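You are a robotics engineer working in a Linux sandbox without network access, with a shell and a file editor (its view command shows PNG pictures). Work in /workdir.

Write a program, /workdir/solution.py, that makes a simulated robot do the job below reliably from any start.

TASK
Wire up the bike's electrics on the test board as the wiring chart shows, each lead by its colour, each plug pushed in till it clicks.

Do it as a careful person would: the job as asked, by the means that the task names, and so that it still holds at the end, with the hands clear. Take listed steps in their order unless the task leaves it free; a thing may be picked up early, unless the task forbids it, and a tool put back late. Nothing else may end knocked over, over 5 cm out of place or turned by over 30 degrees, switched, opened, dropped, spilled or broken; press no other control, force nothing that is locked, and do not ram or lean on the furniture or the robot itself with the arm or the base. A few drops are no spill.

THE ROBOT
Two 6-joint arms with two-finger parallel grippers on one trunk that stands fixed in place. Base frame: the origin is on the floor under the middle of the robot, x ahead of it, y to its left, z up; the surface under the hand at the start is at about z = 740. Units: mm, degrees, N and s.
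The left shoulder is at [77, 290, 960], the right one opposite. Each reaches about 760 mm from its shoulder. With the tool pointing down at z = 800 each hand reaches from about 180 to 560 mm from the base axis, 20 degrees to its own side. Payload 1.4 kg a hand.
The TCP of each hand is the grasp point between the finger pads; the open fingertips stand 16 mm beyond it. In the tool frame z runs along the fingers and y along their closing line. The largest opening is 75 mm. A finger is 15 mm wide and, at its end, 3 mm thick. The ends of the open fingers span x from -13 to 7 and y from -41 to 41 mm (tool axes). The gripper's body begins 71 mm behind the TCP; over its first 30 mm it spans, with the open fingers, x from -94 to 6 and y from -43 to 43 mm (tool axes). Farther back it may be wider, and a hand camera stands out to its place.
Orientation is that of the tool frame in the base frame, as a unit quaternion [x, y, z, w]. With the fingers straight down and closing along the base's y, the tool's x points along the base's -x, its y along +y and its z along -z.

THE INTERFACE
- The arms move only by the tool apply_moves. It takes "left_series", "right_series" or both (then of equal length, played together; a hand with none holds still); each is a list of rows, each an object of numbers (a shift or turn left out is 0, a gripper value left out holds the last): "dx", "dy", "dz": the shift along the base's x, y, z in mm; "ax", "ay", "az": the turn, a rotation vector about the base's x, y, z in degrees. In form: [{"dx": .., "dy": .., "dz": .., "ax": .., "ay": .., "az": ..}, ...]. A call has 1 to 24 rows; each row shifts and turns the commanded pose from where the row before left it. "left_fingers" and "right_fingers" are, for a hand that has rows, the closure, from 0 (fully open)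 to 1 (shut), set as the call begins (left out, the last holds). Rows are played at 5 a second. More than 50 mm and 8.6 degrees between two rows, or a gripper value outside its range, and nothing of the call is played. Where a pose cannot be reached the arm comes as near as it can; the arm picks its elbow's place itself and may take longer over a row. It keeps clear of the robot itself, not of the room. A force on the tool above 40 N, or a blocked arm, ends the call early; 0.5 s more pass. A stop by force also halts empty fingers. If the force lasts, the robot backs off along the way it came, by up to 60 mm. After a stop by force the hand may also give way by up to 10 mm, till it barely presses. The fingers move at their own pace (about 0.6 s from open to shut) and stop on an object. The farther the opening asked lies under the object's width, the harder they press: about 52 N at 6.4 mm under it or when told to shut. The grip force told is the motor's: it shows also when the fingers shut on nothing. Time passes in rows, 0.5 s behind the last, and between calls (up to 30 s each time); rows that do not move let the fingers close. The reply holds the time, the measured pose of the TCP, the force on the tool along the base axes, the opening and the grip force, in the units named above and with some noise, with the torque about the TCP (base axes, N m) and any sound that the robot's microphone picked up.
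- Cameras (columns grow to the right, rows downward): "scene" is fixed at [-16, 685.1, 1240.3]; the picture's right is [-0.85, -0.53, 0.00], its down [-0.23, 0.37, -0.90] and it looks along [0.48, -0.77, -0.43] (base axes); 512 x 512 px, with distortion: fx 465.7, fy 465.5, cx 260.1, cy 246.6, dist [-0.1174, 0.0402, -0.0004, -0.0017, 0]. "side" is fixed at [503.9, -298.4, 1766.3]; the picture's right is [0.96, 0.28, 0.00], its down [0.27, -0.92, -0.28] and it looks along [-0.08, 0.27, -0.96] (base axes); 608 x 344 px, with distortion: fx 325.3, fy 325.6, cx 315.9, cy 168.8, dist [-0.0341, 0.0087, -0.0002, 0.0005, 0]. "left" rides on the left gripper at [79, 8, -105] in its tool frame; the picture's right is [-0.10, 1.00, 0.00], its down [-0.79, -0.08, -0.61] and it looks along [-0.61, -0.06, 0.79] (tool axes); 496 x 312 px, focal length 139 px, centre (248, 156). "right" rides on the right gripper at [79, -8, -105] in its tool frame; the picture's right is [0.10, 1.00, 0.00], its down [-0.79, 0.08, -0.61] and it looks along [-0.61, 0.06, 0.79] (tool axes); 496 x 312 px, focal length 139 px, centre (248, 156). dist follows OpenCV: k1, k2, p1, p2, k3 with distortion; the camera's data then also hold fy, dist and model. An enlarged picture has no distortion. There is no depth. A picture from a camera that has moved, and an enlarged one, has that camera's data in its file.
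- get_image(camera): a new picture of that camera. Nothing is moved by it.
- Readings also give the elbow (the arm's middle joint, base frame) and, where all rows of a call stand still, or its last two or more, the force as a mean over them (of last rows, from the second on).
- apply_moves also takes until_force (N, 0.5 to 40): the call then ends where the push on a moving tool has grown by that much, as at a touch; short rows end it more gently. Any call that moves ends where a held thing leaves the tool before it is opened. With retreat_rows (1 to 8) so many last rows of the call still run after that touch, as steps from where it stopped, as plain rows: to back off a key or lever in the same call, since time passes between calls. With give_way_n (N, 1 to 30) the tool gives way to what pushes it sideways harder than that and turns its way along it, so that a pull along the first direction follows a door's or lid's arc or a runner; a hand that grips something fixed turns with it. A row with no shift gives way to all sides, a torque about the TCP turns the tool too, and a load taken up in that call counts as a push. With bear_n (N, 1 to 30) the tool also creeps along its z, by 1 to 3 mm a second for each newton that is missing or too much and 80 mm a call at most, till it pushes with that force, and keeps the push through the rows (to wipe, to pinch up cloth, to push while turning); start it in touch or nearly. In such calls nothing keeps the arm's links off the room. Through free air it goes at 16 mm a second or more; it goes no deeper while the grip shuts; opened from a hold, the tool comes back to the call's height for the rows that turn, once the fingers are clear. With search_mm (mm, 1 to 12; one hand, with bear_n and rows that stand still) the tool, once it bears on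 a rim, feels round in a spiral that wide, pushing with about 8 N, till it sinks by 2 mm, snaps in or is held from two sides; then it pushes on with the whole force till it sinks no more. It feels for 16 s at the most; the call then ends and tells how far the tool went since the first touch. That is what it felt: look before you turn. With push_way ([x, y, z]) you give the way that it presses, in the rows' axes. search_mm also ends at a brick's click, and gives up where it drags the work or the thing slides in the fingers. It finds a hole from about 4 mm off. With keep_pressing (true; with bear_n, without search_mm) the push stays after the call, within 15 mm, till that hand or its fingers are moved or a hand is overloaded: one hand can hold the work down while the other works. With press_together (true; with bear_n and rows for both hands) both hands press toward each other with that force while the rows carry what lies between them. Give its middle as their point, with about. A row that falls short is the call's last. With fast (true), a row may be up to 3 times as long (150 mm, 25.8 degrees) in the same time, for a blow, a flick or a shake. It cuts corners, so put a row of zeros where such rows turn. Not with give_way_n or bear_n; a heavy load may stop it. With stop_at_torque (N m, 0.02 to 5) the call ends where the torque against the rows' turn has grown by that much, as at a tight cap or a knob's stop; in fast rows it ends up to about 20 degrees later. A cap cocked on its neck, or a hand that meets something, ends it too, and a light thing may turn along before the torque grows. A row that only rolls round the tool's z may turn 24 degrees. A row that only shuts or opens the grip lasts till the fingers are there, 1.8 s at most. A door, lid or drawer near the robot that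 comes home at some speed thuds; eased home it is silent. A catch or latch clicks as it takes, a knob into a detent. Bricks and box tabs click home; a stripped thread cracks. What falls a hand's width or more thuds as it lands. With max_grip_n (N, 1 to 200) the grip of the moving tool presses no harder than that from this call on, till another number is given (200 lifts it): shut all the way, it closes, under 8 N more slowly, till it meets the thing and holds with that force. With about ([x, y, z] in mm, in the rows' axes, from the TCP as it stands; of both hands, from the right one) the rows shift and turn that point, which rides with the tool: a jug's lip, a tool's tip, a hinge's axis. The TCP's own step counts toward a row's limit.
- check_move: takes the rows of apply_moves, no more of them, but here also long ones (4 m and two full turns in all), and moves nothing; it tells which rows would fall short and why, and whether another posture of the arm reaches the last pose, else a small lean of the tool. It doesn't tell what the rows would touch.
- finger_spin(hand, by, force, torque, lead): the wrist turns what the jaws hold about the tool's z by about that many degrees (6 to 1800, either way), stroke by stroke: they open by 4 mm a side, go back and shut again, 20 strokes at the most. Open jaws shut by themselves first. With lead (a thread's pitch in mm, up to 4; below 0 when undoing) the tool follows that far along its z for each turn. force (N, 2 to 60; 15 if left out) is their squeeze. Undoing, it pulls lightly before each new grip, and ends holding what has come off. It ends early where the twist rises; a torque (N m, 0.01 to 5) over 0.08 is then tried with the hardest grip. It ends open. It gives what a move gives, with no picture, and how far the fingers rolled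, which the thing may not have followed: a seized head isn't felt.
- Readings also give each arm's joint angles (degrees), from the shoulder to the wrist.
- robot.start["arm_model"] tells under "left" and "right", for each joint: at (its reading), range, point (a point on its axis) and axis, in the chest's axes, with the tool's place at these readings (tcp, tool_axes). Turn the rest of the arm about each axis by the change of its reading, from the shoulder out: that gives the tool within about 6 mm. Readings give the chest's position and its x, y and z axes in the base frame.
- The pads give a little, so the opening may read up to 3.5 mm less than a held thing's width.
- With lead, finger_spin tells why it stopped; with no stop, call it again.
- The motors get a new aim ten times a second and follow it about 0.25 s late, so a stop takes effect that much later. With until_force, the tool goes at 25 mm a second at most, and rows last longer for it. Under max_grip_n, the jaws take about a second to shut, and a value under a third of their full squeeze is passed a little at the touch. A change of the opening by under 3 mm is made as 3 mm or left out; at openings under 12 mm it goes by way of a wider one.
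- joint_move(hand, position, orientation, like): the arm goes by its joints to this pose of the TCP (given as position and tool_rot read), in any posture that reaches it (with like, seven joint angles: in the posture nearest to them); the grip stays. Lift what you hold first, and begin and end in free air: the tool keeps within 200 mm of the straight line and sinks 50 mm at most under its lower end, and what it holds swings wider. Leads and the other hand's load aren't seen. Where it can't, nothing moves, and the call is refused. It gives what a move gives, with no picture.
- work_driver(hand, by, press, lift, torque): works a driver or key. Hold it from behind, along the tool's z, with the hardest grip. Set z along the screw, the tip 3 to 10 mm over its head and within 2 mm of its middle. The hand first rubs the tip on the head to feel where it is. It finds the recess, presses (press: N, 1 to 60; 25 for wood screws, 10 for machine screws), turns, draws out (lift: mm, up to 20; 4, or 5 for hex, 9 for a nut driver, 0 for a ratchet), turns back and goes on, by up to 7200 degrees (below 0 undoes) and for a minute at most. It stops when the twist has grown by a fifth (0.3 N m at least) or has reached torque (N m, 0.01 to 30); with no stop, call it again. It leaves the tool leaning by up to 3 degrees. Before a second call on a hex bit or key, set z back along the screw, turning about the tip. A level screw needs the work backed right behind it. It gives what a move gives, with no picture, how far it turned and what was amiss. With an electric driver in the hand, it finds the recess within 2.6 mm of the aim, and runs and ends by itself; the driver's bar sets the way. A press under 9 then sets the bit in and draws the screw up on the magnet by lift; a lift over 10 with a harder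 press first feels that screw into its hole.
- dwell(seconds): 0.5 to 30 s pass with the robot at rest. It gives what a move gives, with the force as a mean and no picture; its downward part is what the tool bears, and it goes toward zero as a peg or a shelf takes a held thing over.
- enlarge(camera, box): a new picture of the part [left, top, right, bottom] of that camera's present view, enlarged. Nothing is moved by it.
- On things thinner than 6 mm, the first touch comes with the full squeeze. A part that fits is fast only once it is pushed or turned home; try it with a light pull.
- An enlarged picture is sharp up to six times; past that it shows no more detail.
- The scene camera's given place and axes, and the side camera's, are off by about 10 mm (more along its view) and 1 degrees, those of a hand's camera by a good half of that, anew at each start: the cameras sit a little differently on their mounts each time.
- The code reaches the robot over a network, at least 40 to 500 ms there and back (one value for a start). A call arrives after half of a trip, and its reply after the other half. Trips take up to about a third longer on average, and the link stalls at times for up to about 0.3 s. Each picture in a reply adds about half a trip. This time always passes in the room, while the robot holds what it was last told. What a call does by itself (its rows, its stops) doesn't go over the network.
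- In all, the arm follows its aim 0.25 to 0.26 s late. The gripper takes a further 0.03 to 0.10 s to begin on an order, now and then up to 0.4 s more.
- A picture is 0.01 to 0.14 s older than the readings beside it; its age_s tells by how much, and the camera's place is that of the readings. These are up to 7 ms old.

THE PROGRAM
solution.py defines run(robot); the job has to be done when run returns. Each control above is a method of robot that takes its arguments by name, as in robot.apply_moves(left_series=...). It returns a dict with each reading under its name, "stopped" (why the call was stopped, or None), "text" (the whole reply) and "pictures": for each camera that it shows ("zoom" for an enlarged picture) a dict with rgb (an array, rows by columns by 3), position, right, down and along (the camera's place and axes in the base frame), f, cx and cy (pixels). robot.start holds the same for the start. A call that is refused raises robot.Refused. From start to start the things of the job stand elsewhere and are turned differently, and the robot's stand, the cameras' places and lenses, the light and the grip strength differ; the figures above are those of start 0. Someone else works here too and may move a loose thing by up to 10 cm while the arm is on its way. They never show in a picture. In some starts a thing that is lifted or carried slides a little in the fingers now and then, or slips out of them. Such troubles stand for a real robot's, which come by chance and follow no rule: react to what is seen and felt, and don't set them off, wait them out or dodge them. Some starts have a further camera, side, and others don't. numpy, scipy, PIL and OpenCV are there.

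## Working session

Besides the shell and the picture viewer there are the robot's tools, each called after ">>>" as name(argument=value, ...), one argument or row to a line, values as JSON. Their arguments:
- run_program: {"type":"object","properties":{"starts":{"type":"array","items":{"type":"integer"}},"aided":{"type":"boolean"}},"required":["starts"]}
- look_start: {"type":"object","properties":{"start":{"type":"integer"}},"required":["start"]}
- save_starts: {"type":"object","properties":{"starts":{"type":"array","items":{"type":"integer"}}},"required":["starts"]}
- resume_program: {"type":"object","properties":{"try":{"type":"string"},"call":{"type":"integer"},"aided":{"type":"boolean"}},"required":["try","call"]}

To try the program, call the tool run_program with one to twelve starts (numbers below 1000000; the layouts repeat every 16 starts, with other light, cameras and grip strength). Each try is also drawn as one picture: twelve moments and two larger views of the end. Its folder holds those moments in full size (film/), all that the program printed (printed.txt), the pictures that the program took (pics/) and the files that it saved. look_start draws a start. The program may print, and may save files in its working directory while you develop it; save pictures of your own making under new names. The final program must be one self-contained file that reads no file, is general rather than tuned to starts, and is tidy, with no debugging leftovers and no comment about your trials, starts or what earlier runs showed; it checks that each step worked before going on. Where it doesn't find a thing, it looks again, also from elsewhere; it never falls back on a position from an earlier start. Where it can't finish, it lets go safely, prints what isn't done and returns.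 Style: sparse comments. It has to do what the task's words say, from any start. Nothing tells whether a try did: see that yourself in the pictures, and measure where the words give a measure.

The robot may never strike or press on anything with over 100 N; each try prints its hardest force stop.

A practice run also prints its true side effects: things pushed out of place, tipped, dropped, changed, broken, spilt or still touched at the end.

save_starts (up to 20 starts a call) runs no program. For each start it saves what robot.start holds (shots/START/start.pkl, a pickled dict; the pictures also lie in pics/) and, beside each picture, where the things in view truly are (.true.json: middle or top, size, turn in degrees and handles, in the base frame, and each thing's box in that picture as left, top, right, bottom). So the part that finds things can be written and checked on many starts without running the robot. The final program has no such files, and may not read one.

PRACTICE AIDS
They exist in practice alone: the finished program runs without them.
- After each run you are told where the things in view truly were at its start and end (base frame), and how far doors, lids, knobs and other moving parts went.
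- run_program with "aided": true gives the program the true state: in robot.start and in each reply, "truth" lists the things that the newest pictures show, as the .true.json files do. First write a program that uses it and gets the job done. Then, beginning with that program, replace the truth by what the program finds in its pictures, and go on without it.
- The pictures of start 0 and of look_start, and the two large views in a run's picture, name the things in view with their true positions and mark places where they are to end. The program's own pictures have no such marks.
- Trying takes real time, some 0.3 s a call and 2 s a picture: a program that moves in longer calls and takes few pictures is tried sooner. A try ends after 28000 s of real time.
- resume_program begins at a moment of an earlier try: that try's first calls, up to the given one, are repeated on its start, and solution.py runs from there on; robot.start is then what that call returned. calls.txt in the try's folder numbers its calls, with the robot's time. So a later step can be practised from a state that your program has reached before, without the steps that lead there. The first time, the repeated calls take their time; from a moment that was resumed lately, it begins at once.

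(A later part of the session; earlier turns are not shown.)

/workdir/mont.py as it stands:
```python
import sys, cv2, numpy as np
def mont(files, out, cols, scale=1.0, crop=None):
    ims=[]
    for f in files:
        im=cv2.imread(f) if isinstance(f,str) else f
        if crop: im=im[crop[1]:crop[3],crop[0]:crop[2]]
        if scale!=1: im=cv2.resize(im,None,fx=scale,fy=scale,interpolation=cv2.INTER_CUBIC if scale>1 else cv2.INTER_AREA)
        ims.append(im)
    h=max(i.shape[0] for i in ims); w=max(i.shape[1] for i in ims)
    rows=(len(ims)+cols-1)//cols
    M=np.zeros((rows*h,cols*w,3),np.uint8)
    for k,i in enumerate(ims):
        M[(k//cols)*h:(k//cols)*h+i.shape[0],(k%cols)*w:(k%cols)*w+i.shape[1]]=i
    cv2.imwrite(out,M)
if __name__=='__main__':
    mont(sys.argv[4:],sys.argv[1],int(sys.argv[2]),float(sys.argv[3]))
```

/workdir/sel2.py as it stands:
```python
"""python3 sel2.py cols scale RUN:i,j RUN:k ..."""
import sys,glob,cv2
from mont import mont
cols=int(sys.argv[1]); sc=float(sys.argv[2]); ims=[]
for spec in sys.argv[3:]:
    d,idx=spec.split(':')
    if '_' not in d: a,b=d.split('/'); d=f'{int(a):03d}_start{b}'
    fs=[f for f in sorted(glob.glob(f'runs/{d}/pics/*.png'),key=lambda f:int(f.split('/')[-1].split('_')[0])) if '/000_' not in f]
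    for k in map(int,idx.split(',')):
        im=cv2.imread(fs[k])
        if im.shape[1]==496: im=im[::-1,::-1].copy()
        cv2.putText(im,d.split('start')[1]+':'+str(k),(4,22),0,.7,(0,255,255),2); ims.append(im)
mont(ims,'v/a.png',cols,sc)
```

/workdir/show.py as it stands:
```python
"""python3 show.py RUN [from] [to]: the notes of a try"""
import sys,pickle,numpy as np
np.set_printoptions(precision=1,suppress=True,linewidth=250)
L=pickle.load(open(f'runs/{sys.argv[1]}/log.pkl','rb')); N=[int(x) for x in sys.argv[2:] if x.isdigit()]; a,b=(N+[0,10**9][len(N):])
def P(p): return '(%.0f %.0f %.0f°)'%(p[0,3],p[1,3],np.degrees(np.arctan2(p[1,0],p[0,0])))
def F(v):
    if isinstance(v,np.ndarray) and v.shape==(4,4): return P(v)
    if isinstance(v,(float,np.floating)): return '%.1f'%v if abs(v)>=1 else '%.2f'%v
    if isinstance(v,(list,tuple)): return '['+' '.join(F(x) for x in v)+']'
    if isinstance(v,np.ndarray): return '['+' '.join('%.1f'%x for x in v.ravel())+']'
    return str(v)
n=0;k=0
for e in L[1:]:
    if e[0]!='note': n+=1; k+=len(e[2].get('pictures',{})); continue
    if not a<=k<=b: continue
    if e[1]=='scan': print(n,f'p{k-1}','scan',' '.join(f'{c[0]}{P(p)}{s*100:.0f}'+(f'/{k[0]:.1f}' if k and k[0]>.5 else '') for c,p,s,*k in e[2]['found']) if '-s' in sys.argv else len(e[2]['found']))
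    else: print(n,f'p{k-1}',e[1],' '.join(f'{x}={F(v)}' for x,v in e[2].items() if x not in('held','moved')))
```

View /workdir/v/a.png

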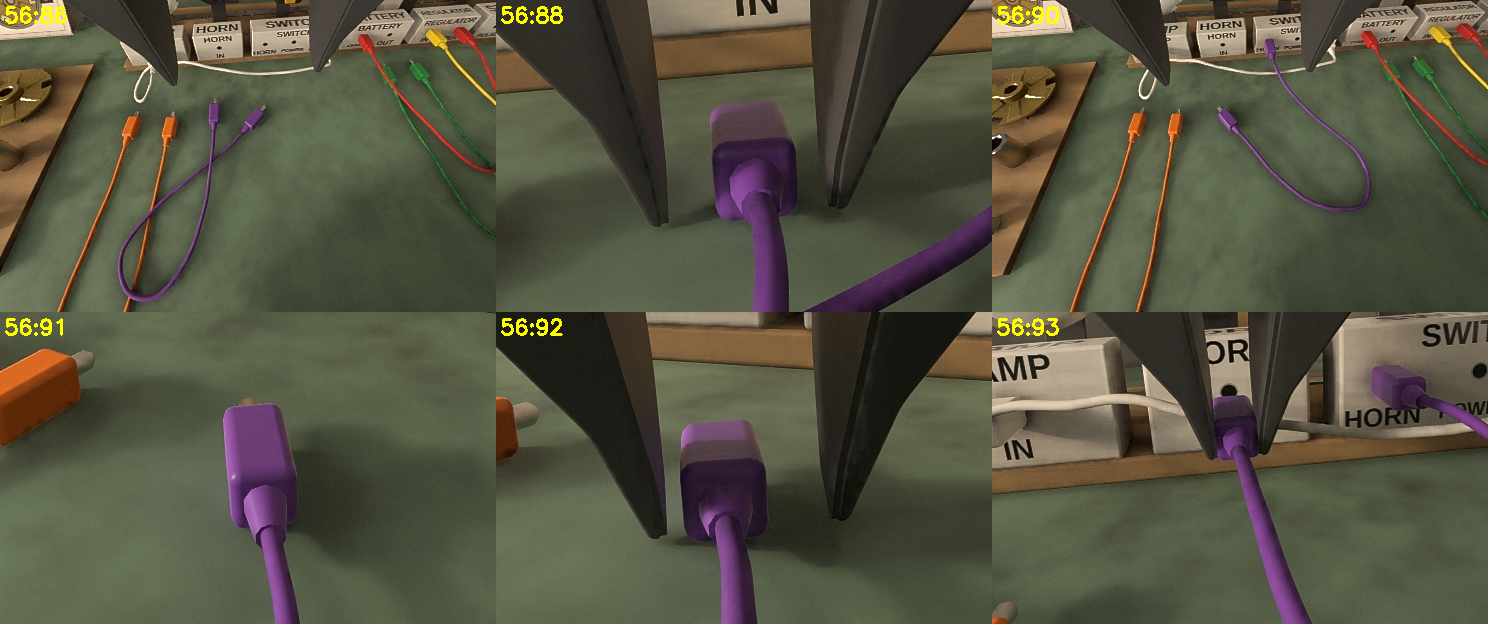

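```bash
cd /workdir && python3 show.py 038_start59 -s | sed -n '/^100 /,/^127 /p;/^49[0-9] /p' | cut -c1-220; python3 sel2.py 3 1 38/59:31,34,36,37,104,105
```

```text
100 p31 scan b(437 -454 -3°)99 p(328 -330 37°)98 p(353 -370 36°)98 b(436 -503 -3°)98 g(357 -34 -14°)94 g(346 -81 -13°)93 y(493 144 -5°)90 y(493 96 -3°)88 w(475 -28 -10°)52 w(479 19 -169°)39
100 p31 spot cost=22.0 spot=(441 -265 -0°)
100 p31 plan colour=yellow hand=right socket=10 spot=(441 -265 -0°) side=1
100 p31 take colour=yellow hand=right plug=(496 92 -1°) socket=10
101 p31 resync gap=[1.1 -1.0 -7.9 -0.8 0.3 -0.1]
103 p32 close colour=yellow plug=(499 93 -1°) share=1.0 crowding=0.00
108 p33 touch colour=yellow toe=5.1 pitch=0.79 rise=-2.9 share=1.0 off=[-5.8 -2.0 -5.0] plug=(496 92 -0°)
113 p34 touch colour=yellow toe=2.1 pitch=0.73 rise=-1.2 share=0.97 off=[-1.7 -1.0 -2.1] plug=(496 93 -1°)
114 p34 shut opening=12.0
116 p34 hoisted opening=12.0 hook=[471.3 136.8 1209.0] hand=right
116 p34 trouble colour= text=TESTDROP hoisted
118 p34 trouble colour=yellow text=the plug slipped from the fingers
121 p35 scan b(437 -456 -3°)99 p(352 -371 35°)99 p(328 -331 37°)98 b(435 -504 -3°)98 g(347 -82 -13°)95 w(489 17 -13°)93 w(481 -30 -12°)93 g(358 -35 -14°)91 y(501 109 100°)48
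122 p35 resync gap=[2.4 3.8 8.8 0.8 -0.5 -0.3]
124 p36 scan g(349 -80 -14°)99 p(330 -330 38°)98 p(355 -370 36°)98 b(439 -454 -3°)97 w(490 20 -13°)94 g(359 -33 -14°)94 b(437 -502 -2°)93 y(502 113 100°)55 w(220 -21 90°)45/2.8 w(219 -115 -90°)40/2.8
126 p37 scan b(434 -503 -3°)100 b(436 -455 -3°)100 p(351 -370 35°)99 w(481 -29 -12°)94 p(327 -330 37°)61
126 p37 trouble colour=yellow text=the yellow lead cannot be got at
129 p38 scan g(358 -39 -13°)100 w(488 15 -10°)100 w(482 -32 -9°)100 g(347 -86 -13°)99 o(474 231 -27°)95 o(495 274 -27°)93 y(502 107 99°)58 o(345 323 -2°)32
131 p39 scan g(359 -38 -13°)99 w(482 -30 -9°)98 g(349 -86 -12°)96 o(474 233 -26°)91 y(503 108 100°)48 w(225 354 89°)34/2.8
133 p40 scan g(347 -87 -12°)100 g(358 -39 -13°)100 w(483 -33 -9°)99 w(491 15 -9°)97 o(475 232 -27°)96 o(496 275 -27°)95 y(504 107 100°)61 y(524 55 99°)34
133 p40 trouble colour=yellow text=the yellow lead cannot be got at
135 p41 scan g(359 -39 -13°)100 w(491 16 -10°)100 w(483 -32 -9°)100 g(348 -86 -13°)99 o(496 275 -28°)95 o(475 232 -27°)95 y(503 108 99°)55
137 p42 scan g(360 -38 -13°)99 g(349 -85 -13°)98 w(483 -30 -10°)80 y(503 109 100°)51 o(351 325 -14°)34 w(225 336 89°)33/2.8
139 p43 scan g(359 -39 -13°)100 g(348 -87 -13°)100 w(485 -33 -10°)98 w(492 16 -10°)98 o(476 233 -27°)94 o(497 276 -27°)92 y(505 108 100°)60
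139 p43 trouble colour=yellow text=the yellow lead cannot be got at
141 p44 scan g(359 -38 -13°)99 w(483 -31 -9°)99 g(349 -86 -12°)99 o(495 276 -27°)94 o(474 233 -27°)93 w(490 17 -9°)89 y(503 109 100°)52 o(350 324 -1°)35 y(522 62 100°)34
143 p45 scan g(360 -39 -13°)99 w(483 -31 -9°)97 g(349 -86 -13°)96 o(474 232 -26°)93 y(503 108 100°)45 w(225 356 90°)34/2.8
145 p46 scan g(359 -39 -13°)100 w(484 -33 -9°)99 g(348 -87 -13°)98 w(492 15 -9°)97 o(476 232 -27°)95 o(497 275 -28°)95 y(504 107 100°)61
145 p46 trouble colour=yellow text=the yellow lead cannot be got at
147 p47 scan w(484 -30 -9°)100 g(359 -38 -13°)99 g(349 -85 -13°)99 o(475 234 -27°)94 o(495 277 -28°)92 w(491 18 -7°)73 y(504 109 99°)53 y(523 61 100°)34 o(328 325 178°)31
149 p48 scan g(360 -39 -13°)99 w(483 -31 -9°)98 g(349 -86 -13°)96 o(474 233 -25°)93 y(503 108 99°)47 w(225 351 90°)32/2.8 o(347 325 -13°)30
151 p49 scan g(359 -39 -13°)100 g(348 -87 -13°)100 w(484 -33 -9°)99 w(492 15 -9°)99 o(476 232 -27°)94 o(497 275 -27°)94 y(505 107 100°)58
151 p49 trouble colour=yellow text=the yellow lead cannot be got at
153 p50 scan g(360 -38 -13°)100 g(349 -86 -14°)99 w(493 17 -8°)97 o(476 233 -28°)91 o(497 276 -28°)89 w(491 -32 -10°)77 y(514 127 49°)37/1.7
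155 p51 scan g(359 -39 -13°)100 w(490 16 -9°)99 w(483 -31 -9°)98 g(348 -86 -12°)98 o(474 233 -26°)95 o(495 276 -28°)95 y(503 108 99°)54
155 p51 spot cost=2.9 spot=(444 127 -0°)
155 p51 plan colour=white hand=left socket=0 spot=(444 127 -0°) side=-1
155 p51 take colour=white hand=left plug=(493 17 -8°) socket=0
157 p52 close colour=white plug=(491 15 -8°) share=0.95 crowding=0.00
161 p53 touch colour=white toe=0.91 pitch=0.80 rise=0.21 share=0.90 off=[-2.1 0.5 -0.9] plug=(490 16 -7°)
162 p53 shut opening=12.1
164 p53 hoisted opening=12.0 hook=[474.3 -31.9 1215.3] hand=left
165 p53 hanging opening=12.0 hook=[487.9 125.1 1216.3] hand=left
166 p53 landed opening=12.0 spot=(444 127 -0°) hand=left
170 p54 sight socket=0 holes=[0 1] shift=[0.5 -0.1 -0.1]
177 p54 probe now=[6.1 0.8 1.4]
178 p54 push now=[10.4 -0.0 0.8] clicked=True stopped=None
178 p54 try socket=0 aim=[0 0] clicked=True
182 p55 scan w(441 160 -2°)100 g(357 -40 -13°)99 g(347 -87 -12°)98 o(494 274 -27°)95 y(502 106 99°)56
182 p55 take colour=white hand=left plug=(441 160 -2°) socket=4
184 p56 close colour=white plug=(443 161 -1°) share=0.93 crowding=0.00
187 p57 touch colour=white toe=0.71 pitch=0.78 rise=-0.94 share=0.94 off=[-2.1 -0.8 -0.6] plug=(441 161 -1°)
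188 p57 shut opening=12.0
193 p58 sight socket=4 holes=[2 3 6] shift=[-0.4 0.6 0.2]
201 p58 probe now=[5.6 1.1 0.6]
202 p58 push now=[8.7 -0.2 0.0] clicked=True stopped=None
202 p58 try socket=4 aim=[0 0] clicked=True
207 p59 scan b(434 -502 -4°)100 b(436 -454 -5°)100 p(351 -368 35°)98 p(327 -328 37°)98 g(341 -78 165°)42
209 p60 scan g(347 -88 -13°)100 g(357 -40 -12°)94 o(491 272 -28°)90 y(500 109 102°)58 o(462 233 -21°)46
209 p60 spot cost=111.0 spot=(372 183 -0°)
209 p60 plan colour=purple hand=right socket=2 spot=(372 183 -0°) side=1
209 p60 take colour=purple hand=right plug=(351 -368 35°) socket=2
211 p61 close colour=purple plug=(353 -371 34°) share=0.95 crowding=0.00
216 p62 touch colour=purple toe=1.6 pitch=0.79 rise=-0.16 share=0.91 off=[-4.0 2.4 -1.4] plug=(351 -372 35°)
220 p63 touch colour=purple toe=1.5 pitch=0.75 rise=-0.14 share=1.0 off=[-0.0 2.8 -1.5] plug=(352 -371 34°)
221 p63 shut opening=12.0
223 p63 hoisted opening=12.0 hook=[339.5 -320.0 1216.4] hand=right
224 p63 hanging opening=12.0 hook=[416.0 182.4 1217.5] hand=right
225 p63 landed opening=12.0 spot=(372 183 -0°) hand=right
229 p64 sight socket=2 holes=[1 3] shift=[0.1 -1.4 -0.0]
237 p64 probe now=[8.7 -3.1 -0.2]
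238 p64 push now=[11.3 -0.6 -0.7] clicked=True stopped=None
238 p64 try socket=2 aim=[0 0] clicked=True
243 p65 scan g(356 -39 -12°)98 g(345 -86 -12°)93 p(375 164 52°)92 o(473 231 -24°)72 o(494 274 -26°)67 y(526 28 99°)34 y(502 104 -74°)34/0.6
243 p65 take colour=purple hand=left plug=(375 164 52°) socket=1
245 p66 close colour=purple plug=(378 165 53°) share=0.97 crowding=0.00
249 p67 touch colour=purple toe=1.1 pitch=0.80 rise=-0.13 share=1.0 off=[-1.9 0.9 -1.1] plug=(376 164 54°)
250 p67 shut opening=12.0
255 p68 sight socket=1 holes=[1 3] shift=[0.6 -0.9 -0.2]
263 p68 probe now=[6.7 0.8 0.8]
264 p68 push now=[10.2 0.1 0.8] clicked=True stopped=None
264 p68 try socket=1 aim=[0 0] clicked=True
269 p69 scan b(442 -452 -63°)99 b(422 -483 -58°)98
269 p69 spot cost=4.4 spot=(440 -354 -0°)
269 p69 plan colour=blue hand=right socket=12 spot=(440 -354 -0°) side=1
269 p69 take colour=blue hand=right plug=(422 -483 -58°) socket=12
271 p70 close colour=blue plug=(427 -483 -58°) share=0.95 crowding=0.00
276 p71 touch colour=blue toe=0.01 pitch=0.80 rise=0.26 share=1.0 off=[-0.2 -2.1 -0.1] plug=(427 -485 -58°)
277 p71 shut opening=12.1
279 p71 hoisted opening=12.0 hook=[446.3 -460.0 1215.9] hand=right
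280 p71 hanging opening=12.0 hook=[483.0 -352.6 1216.4] hand=right
280 p71 trouble colour= text=TESTDROP hanging
283 p71 landed opening=0.00 spot=(440 -354 -0°) hand=right
283 p71 trouble colour=blue text=the plug slipped from the fingers
286 p72 scan b(455 -371 62°)73/0.9 b(474 -387 61°)67/1.4 b(429 -460 67°)42 g(353 -83 -14°)39
286 p72 spot cost=2.9 spot=(440 -394 -0°)
286 p72 plan colour=blue hand=right socket=9 spot=(440 -394 -0°) side=-1
286 p72 take colour=blue hand=right plug=(455 -371 62°) socket=9
288 p73 close colour=blue plug=(453 -378 61°) share=1.0 crowding=0.00
292 p74 touch colour=blue toe=-1.3 pitch=0.71 rise=-1.2 share=1.0 off=[2.6 1.0 1.3] plug=(454 -376 61°)
293 p74 shut opening=12.0
295 p74 hoisted opening=12.0 hook=[473.1 -374.6 1213.8] hand=right
296 p74 hanging opening=12.0 hook=[482.3 -389.2 1214.3] hand=right
297 p74 landed opening=12.0 spot=(440 -394 -0°) hand=right
301 p75 sight socket=9 holes=[7 10 11] shift=[-0.4 0.2 -0.4]
309 p75 probe now=[4.4 -1.0 0.3]
310 p75 push now=[9.7 1.8 2.7] clicked=True stopped=None
310 p75 try socket=9 aim=[0 0] clicked=True
314 p76 scan b(429 -395 -34°)84
314 p76 take colour=blue hand=right plug=(429 -395 -34°) socket=12
316 p77 close colour=blue plug=(432 -394 -36°) share=1.0 crowding=0.00
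321 p78 touch colour=blue toe=-0.09 pitch=0.80 rise=0.50 share=0.97 off=[0.9 -1.4 0.0] plug=(432 -396 -36°)
322 p78 shut opening=12.0
327 p79 sight socket=12 holes=[10 11 13] shift=[-0.3 -0.3 -0.4]
335 p79 probe now=[8.6 2.8 0.8]
336 p79 push now=[11.9 2.1 0.2] clicked=True stopped=None
336 p79 try socket=12 aim=[0 0] clicked=True
340 p80 scan g(348 -85 -13°)94 g(358 -37 -13°)90 o(493 275 -29°)84 y(502 112 102°)49 o(462 237 -22°)31
342 p81 scan 
342 p81 spot cost=59.4 spot=(440 -370 -1°)
342 p81 plan colour=green hand=right socket=13 spot=(440 -370 -1°) side=1
342 p81 take colour=green hand=right plug=(348 -85 -13°) socket=13
344 p82 close colour=green plug=(353 -85 -14°) share=0.97 crowding=0.00
349 p83 touch colour=green toe=2.0 pitch=0.83 rise=-0.47 share=0.97 off=[-4.5 -1.3 -2.0] plug=(350 -85 -13°)
354 p84 touch colour=green toe=2.0 pitch=0.81 rise=-0.37 share=0.97 off=[-0.9 -0.6 -1.9] plug=(350 -84 -13°)
355 p84 shut opening=12.0
357 p84 hoisted opening=12.0 hook=[370.8 -35.9 1214.3] hand=right
358 p84 hanging opening=12.0 hook=[483.5 -365.6 1212.8] hand=right
359 p84 landed opening=12.0 spot=(440 -370 -1°) hand=right
363 p85 sight socket=13 holes=[11 13] shift=[0.6 0.8 -0.4]
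363 p85 trouble colour= text=TESTDROP sight
373 p85 probe now=[24.7 3.0 14.6]
373 p85 try socket=13 aim=[0 0] clicked=False
373 p85 trouble colour=green text=the plug slipped from the fingers
377 p86 scan g(480 -506 -0°)100 g(431 -368 16°)99
377 p86 spot cost=70.7 spot=(391 -461 -0°)
377 p86 plan colour=green hand=right socket=13 spot=(391 -461 -0°) side=1
377 p86 take colour=green hand=right plug=(480 -506 -0°) socket=13
379 p87 close colour=green plug=(477 -508 -1°) share=1.0 crowding=0.00
384 p88 touch colour=green toe=-0.75 pitch=3.9 rise=-0.78 share=0.81 off=[3.1 1.8 0.8] plug=(480 -507 0°)
385 p88 shut opening=12.0
387 p88 hoisted opening=12.0 hook=[443.9 -361.9 1212.0] hand=right
388 p88 hanging opening=12.0 hook=[435.3 -456.0 1213.4] hand=right
389 p88 landed opening=12.0 spot=(391 -461 -0°) hand=right
393 p89 sight socket=13 holes=[11 13] shift=[-0.2 -0.2 -0.5]
401 p89 probe now=[7.9 3.2 1.2]
402 p89 push now=[13.0 2.5 1.9] clicked=True stopped=None
402 p89 try socket=13 aim=[0 0] clicked=True
405 p89 resync gap=[-0.8 -3.5 7.9 -0.8 -0.3 0.1]
407 p90 scan g(395 -436 31°)94
407 p90 take colour=green hand=right plug=(395 -436 31°) socket=11
409 p91 close colour=green plug=(394 -438 31°) share=0.93 crowding=0.00
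414 p92 touch colour=green toe=0.72 pitch=0.80 rise=0.17 share=0.91 off=[-0.7 2.4 -0.6] plug=(394 -437 31°)
415 p92 shut opening=12.0
420 p93 sight socket=11 holes=[10 11] shift=[-0.2 0.7 -0.3]
428 p93 probe now=[8.2 1.3 0.9]
429 p93 push now=[12.2 0.6 1.9] clicked=True stopped=None
429 p93 try socket=11 aim=[0 0] clicked=True
434 p94 scan o(473 231 -25°)95 o(494 274 -25°)81 y(515 76 111°)45
436 p95 scan o(497 276 -28°)91 y(505 114 -83°)49 o(467 237 -25°)43
436 p95 spot cost=19.8 spot=(443 -58 -0°)
436 p95 plan colour=orange hand=left socket=3 spot=(443 -58 -0°) side=-1
436 p95 take colour=orange hand=left plug=(494 274 -25°) socket=3
438 p96 close colour=orange plug=(494 276 -25°) share=0.97 crowding=0.00
442 p97 touch colour=orange toe=-0.72 pitch=0.80 rise=-0.06 share=0.81 off=[0.2 -1.1 0.8] plug=(495 275 -25°)
443 p97 shut opening=12.0
445 p97 hoisted opening=12.0 hook=[474.1 226.9 1215.1] hand=left
446 p97 hanging opening=12.0 hook=[486.5 -54.9 1217.4] hand=left
447 p97 landed opening=12.0 spot=(443 -58 -0°) hand=left
451 p98 sight socket=3 holes=[3] shift=[-0.1 0.2 0.0]
459 p98 probe now=[5.9 1.8 1.6]
460 p98 push now=[9.5 0.0 1.9] clicked=True stopped=None
460 p98 try socket=3 aim=[0 0] clicked=True
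464 p99 scan o(452 -29 -5°)96 y(505 111 -76°)40
465 p99 take colour=orange hand=right plug=(452 -29 -5°) socket=6
466 p99 resync gap=[-1.6 0.6 -7.9 0.9 0.4 -0.2]
468 p100 close colour=orange plug=(453 -28 -5°) share=1.0 crowding=0.00
471 p101 touch colour=orange toe=0.14 pitch=0.79 rise=0.52 share=1.0 off=[0.1 -0.4 -0.1] plug=(454 -28 -5°)
472 p101 shut opening=12.0
477 p102 sight socket=6 holes=[6 7] shift=[0.1 0.0 0.0]
484 p102 probe now=[7.6 -1.6 0.4]
485 p102 push now=[12.0 -0.4 -0.6] clicked=True stopped=None
485 p102 try socket=6 aim=[0 0] clicked=True
490 p103 scan y(504 110 107°)53
490 p103 scan y(504 110 107°)53
492 p104 scan y(504 112 107°)66
492 p104 scan y(504 112 107°)66
492 p104 trouble colour=yellow text=the yellow lead cannot be got at
492 p104 trouble colour=yellow text=the yellow lead cannot be got at
494 p105 scan y(504 110 106°)55
494 p105 scan y(504 110 106°)55
496 p106 scan y(504 111 108°)44
496 p106 scan y(504 111 108°)44
498 p107 scan y(505 111 107°)57
498 p107 scan y(505 111 107°)57
498 p107 trouble colour=yellow text=the yellow lead cannot be got at
498 p107 trouble colour=yellow text=the yellow lead cannot be got at
500 p108 scan y(505 113 107°)53
502 p109 scan y(504 111 109°)46
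504 p110 scan y(505 111 107°)56
504 p110 trouble colour=yellow text=the yellow lead cannot be got at
506 p111 scan y(505 112 107°)53
508 p112 scan y(504 111 108°)40
510 p113 scan y(505 111 107°)56
510 p113 trouble colour=yellow text=the yellow lead cannot be got at
512 p114 scan y(505 112 108°)53
514 p115 scan y(504 111 109°)45
516 p116 scan y(505 111 107°)57
516 p116 trouble colour=yellow text=the yellow lead cannot be got at
518 p117 scan y(505 112 106°)57
520 p118 scan y(505 111 109°)43
522 p119 scan y(504 111 107°)56
522 p119 trouble colour=yellow text=the yellow lead cannot be got at
524 p120 scan y(505 112 106°)57
526 p121 scan y(505 111 108°)39
528 p122 scan y(505 111 107°)56
528 p122 trouble colour=yellow text=the yellow lead cannot be got at
530 p123 scan y(505 112 106°)54
532 p124 scan y(504 112 109°)50
534 p125 scan y(504 111 107°)56
534 p125 trouble colour=yellow text=the yellow lead cannot be got at
536 p126 scan y(505 112 107°)55
538 p127 scan y(505 111 109°)46
540 p128 scan y(505 111 107°)56
540 p128 trouble colour=yellow text=the yellow lead cannot be got at
542 p129 scan y(505 112 106°)57
544 p130 scan y(504 111 109°)45
546 p131 scan y(505 111 107°)56
546 p131 trouble colour=yellow text=the yellow lead cannot be got at
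548 p132 scan y(505 112 107°)54
550 p133 scan y(504 111 107°)40
552 p134 scan y(505 111 107°)57
552 p134 trouble colour=yellow text=the yellow lead cannot be got at
554 p135 scan y(505 112 107°)55
556 p136 scan y(505 111 109°)45
558 p137 scan y(505 111 107°)56
558 p137 trouble colour=yellow text=the yellow lead cannot be got at
560 p138 scan y(505 112 107°)60
562 p139 scan y(504 110 109°)46
564 p140 scan y(505 111 107°)56
564 p140 trouble colour=yellow text=the yellow lead cannot be got at
566 p141 scan y(505 112 107°)57
568 p142 scan y(504 111 108°)42
570 p143 scan y(505 110 107°)57
570 p143 trouble colour=yellow text=the yellow lead cannot be got at
572 p144 scan y(505 112 107°)59
574 p145 scan y(505 111 109°)44
576 p146 scan y(504 111 107°)56
576 p146 trouble colour=yellow text=the yellow lead cannot be got at
578 p147 scan y(505 112 106°)54
580 p148 scan y(504 111 108°)42
582 p149 scan y(504 111 107°)57
582 p149 trouble colour=yellow text=the yellow lead cannot be got at
584 p150 scan y(505 112 107°)55
586 p151 scan y(504 111 109°)42
588 p152 scan y(505 111 107°)56
588 p152 trouble colour=yellow text=the yellow lead cannot be got at
590 p153 scan y(505 112 106°)54
592 p154 scan y(504 111 108°)44
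594 p155 scan y(505 110 107°)57
594 p155 trouble colour=yellow text=the yellow lead cannot be got at
596 p156 scan y(505 112 107°)54
598 p157 scan y(504 111 106°)46
600 p158 scan y(505 111 107°)56
600 p158 trouble colour=yellow text=the yellow lead cannot be got at
602 p159 scan y(504 112 107°)60
604 p160 scan y(504 111 107°)45
606 p161 scan y(505 111 107°)57
606 p161 trouble colour=yellow text=the yellow lead cannot be got at
608 p162 scan y(505 112 107°)56
610 p163 scan y(505 111 110°)48
612 p164 scan y(505 111 107°)57
612 p164 trouble colour=yellow text=the yellow lead cannot be got at
614 p165 scan y(505 112 106°)53
616 p166 scan y(504 111 107°)41
618 p167 scan y(505 111 107°)57
618 p167 trouble colour=yellow text=the yellow lead cannot be got at
620 p168 scan y(505 112 107°)59
622 p169 scan y(504 111 108°)43
624 p170 scan y(505 111 107°)57
624 p170 trouble colour=yellow text=the yellow lead cannot be got at
626 p171 scan y(505 112 107°)56
628 p172 scan y(505 111 109°)42
630 p173 scan y(505 111 107°)57
630 p173 trouble colour=yellow text=the yellow lead cannot be got at
632 p174 scan y(505 112 107°)57
634 p175 scan y(504 111 111°)44
636 p176 scan y(505 111 107°)57
636 p176 trouble colour=yellow text=the yellow lead cannot be got at
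638 p177 scan y(505 112 107°)54
640 p178 scan y(505 111 108°)40
642 p179 scan y(505 111 107°)57
642 p179 trouble colour=yellow text=the yellow lead cannot be got at
644 p180 scan y(505 112 107°)55
646 p181 scan y(504 111 107°)40
648 p182 scan y(505 111 107°)57
648 p182 trouble colour=yellow text=the yellow lead cannot be got at
650 p183 scan y(505 112 107°)57
652 p184 scan y(504 111 109°)42
654 p185 scan y(505 111 107°)57
654 p185 trouble colour=yellow text=the yellow lead cannot be got at
656 p186 scan y(504 112 106°)55
658 p187 scan y(504 111 107°)47
660 p188 scan y(505 111 107°)57
660 p188 trouble colour=yellow text=the yellow lead cannot be got at
662 p189 scan y(505 112 106°)57
664 p190 scan y(504 111 108°)39
666 p191 scan y(505 111 107°)57
666 p191 trouble colour=yellow text=the yellow lead cannot be got at
668 p192 scan y(505 112 106°)59
670 p193 scan y(504 111 107°)39
672 p194 scan y(505 111 107°)57
672 p194 trouble colour=yellow text=the yellow lead cannot be got at
674 p195 scan y(505 112 106°)58
676 p196 scan y(504 111 108°)40
678 p197 scan y(505 111 107°)57
678 p197 trouble colour=yellow text=the yellow lead cannot be got at
679 p197 resync gap=[-3.6 -1.7 7.1 -0.7 -0.9 -0.3]
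681 p198 scan y(504 111 106°)56
683 p199 scan y(504 111 109°)39
685 p200 scan y(505 111 107°)56
685 p200 trouble colour=yellow text=the yellow lead cannot be got at
687 p201 scan y(505 112 106°)59
689 p202 scan y(505 111 109°)42
691 p203 scan y(505 111 107°)56
691 p203 trouble colour=yellow text=the yellow lead cannot be got at
693 p204 scan y(505 112 107°)54
695 p205 scan y(504 111 108°)42
697 p206 scan y(505 111 107°)55
697 p206 trouble colour=yellow text=the yellow lead cannot be got at
699 p207 scan y(505 112 106°)53
701 p208 scan y(504 111 108°)39
703 p209 scan y(504 111 107°)56
703 p209 trouble colour=yellow text=the yellow lead cannot be got at
705 p210 scan y(505 112 106°)53
707 p211 scan y(505 111 108°)42
709 p212 scan y(505 111 107°)56
709 p212 trouble colour=yellow text=the yellow lead cannot be got at
711 p213 scan y(505 112 106°)57
713 p214 scan y(504 109 108°)40
715 p215 scan y(504 111 107°)55
715 p215 trouble colour=yellow text=the yellow lead cannot be got at
717 p216 scan y(505 112 107°)57
719 p217 scan y(504 111 107°)39
721 p218 scan y(505 111 107°)55
721 p218 trouble colour=yellow text=the yellow lead cannot be got at
723 p219 scan y(505 113 106°)55
725 p220 scan y(504 110 108°)41
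727 p221 scan y(505 111 107°)56
727 p221 trouble colour=yellow text=the yellow lead cannot be got at
729 p222 scan y(505 112 106°)57
731 p223 scan y(505 111 108°)38
733 p224 scan y(505 111 107°)56
733 p224 trouble colour=yellow text=the yellow lead cannot be got at
735 p225 scan y(505 112 106°)54
737 p226 scan y(505 111 107°)39
739 p227 scan y(505 110 107°)56
739 p227 trouble colour=yellow text=the yellow lead cannot be got at
741 p228 scan y(505 112 106°)53
743 p229 scan y(504 111 108°)45
745 p230 scan y(505 111 107°)56
745 p230 trouble colour=yellow text=the yellow lead cannot be got at
747 p231 scan y(505 112 106°)54
749 p232 scan y(505 111 107°)37
751 p233 scan y(505 111 107°)55
751 p233 trouble colour=yellow text=the yellow lead cannot be got at
753 p234 scan y(505 112 106°)53
755 p235 scan y(504 111 108°)42
757 p236 scan y(504 111 106°)55
757 p236 trouble colour=yellow text=the yellow lead cannot be got at
759 p237 scan y(505 112 106°)57
761 p238 scan y(504 111 108°)41
763 p239 scan y(505 111 107°)56
763 p239 trouble colour=yellow text=the yellow lead cannot be got at
765 p240 scan y(504 112 106°)54
767 p241 scan y(504 111 107°)42
769 p242 scan y(505 111 107°)56
769 p242 trouble colour=yellow text=the yellow lead cannot be got at
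771 p243 scan y(505 112 107°)53
773 p244 scan y(504 111 108°)41
775 p245 scan y(505 111 107°)55
775 p245 trouble colour=yellow text=the yellow lead cannot be got at
777 p246 scan y(505 112 107°)54
779 p247 scan y(505 111 108°)39
781 p248 scan y(505 111 107°)55
781 p248 trouble colour=yellow text=the yellow lead cannot be got at
783 p249 scan y(505 112 107°)53
785 p250 scan y(505 111 109°)42
787 p251 scan y(504 111 107°)56
787 p251 trouble colour=yellow text=the yellow lead cannot be got at
789 p252 scan y(504 112 106°)54
791 p253 scan y(504 111 109°)38
793 p254 scan y(505 111 107°)55
793 p254 trouble colour=yellow text=the yellow lead cannot be got at
795 p255 scan y(505 112 107°)53
797 p256 scan y(504 111 108°)40
799 p257 scan y(505 111 107°)56
799 p257 trouble colour=yellow text=the yellow lead cannot be got at
801 p258 scan y(505 113 106°)57
803 p259 scan y(505 111 110°)42
805 p260 scan y(504 111 107°)56
805 p260 trouble colour=yellow text=the yellow lead cannot be got at
807 p261 scan y(505 112 106°)56
809 p262 scan y(504 111 108°)40
811 p263 scan y(505 111 107°)56
811 p263 trouble colour=yellow text=the yellow lead cannot be got at
813 p264 scan y(505 112 107°)53
815 p265 scan y(504 111 107°)48
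817 p266 scan y(505 111 107°)56
817 p266 trouble colour=yellow text=the yellow lead cannot be got at
819 p267 scan y(505 112 106°)55
821 p268 scan y(504 111 107°)38
823 p269 scan y(504 111 107°)56
823 p269 trouble colour=yellow text=the yellow lead cannot be got at
825 p270 scan y(505 112 106°)54
827 p271 scan y(504 111 108°)40
829 p272 scan y(505 111 107°)56
829 p272 trouble colour=yellow text=the yellow lead cannot be got at
831 p273 scan y(505 112 107°)54
833 p274 scan y(505 110 110°)42
835 p275 scan y(505 111 107°)56
835 p275 trouble colour=yellow text=the yellow lead cannot be got at
837 p276 scan y(504 112 107°)53
839 p277 scan 
841 p278 scan y(505 111 107°)56
841 p278 trouble colour=yellow text=the yellow lead cannot be got at
843 p279 scan y(505 112 107°)57
845 p280 scan 
847 p281 scan y(504 111 107°)56
847 p281 trouble colour=yellow text=the yellow lead cannot be got at
849 p282 scan y(504 112 107°)57
851 p283 scan 
853 p284 scan y(504 111 107°)55
853 p284 trouble colour=yellow text=the yellow lead cannot be got at
855 p285 scan y(505 112 105°)53
857 p286 scan y(505 111 107°)40
859 p287 scan y(504 111 107°)55
859 p287 trouble colour=yellow text=the yellow lead cannot be got at
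861 p288 scan y(505 112 106°)54
863 p289 scan y(504 110 109°)42
865 p290 scan y(504 111 107°)56
865 p290 trouble colour=yellow text=the yellow lead cannot be got at
867 p291 scan y(505 112 107°)59
869 p292 scan y(504 111 109°)43
871 p293 scan y(505 111 107°)56
871 p293 trouble colour=yellow text=the yellow lead cannot be got at
873 p294 scan y(505 112 106°)53
875 p295 scan 
877 p296 scan y(504 111 107°)56
877 p296 trouble colour=yellow text=the yellow lead cannot be got at
879 p297 scan y(505 112 107°)55
881 p298 scan 
883 p299 scan y(504 111 107°)56
883 p299 trouble colour=yellow text=the yellow lead cannot be got at
885 p300 scan y(505 112 106°)57
887 p301 scan y(505 110 107°)39
889 p302 scan y(504 111 107°)56
889 p302 trouble colour=yellow text=the yellow lead cannot be got at
891 p303 scan y(505 113 106°)55
893 p304 scan 
895 p305 scan y(505 111 107°)56
895 p305 trouble colour=yellow text=the yellow lead cannot be got at
897 p306 scan y(504 112 107°)53
899 p307 scan y(505 111 107°)47
901 p308 scan y(504 111 107°)56
901 p308 trouble colour=yellow text=the yellow lead cannot be got at
903 p309 scan y(505 112 106°)56
905 p310 scan 
907 p311 scan y(505 111 106°)56
907 p311 trouble colour=yellow text=the yellow lead cannot be got at
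```

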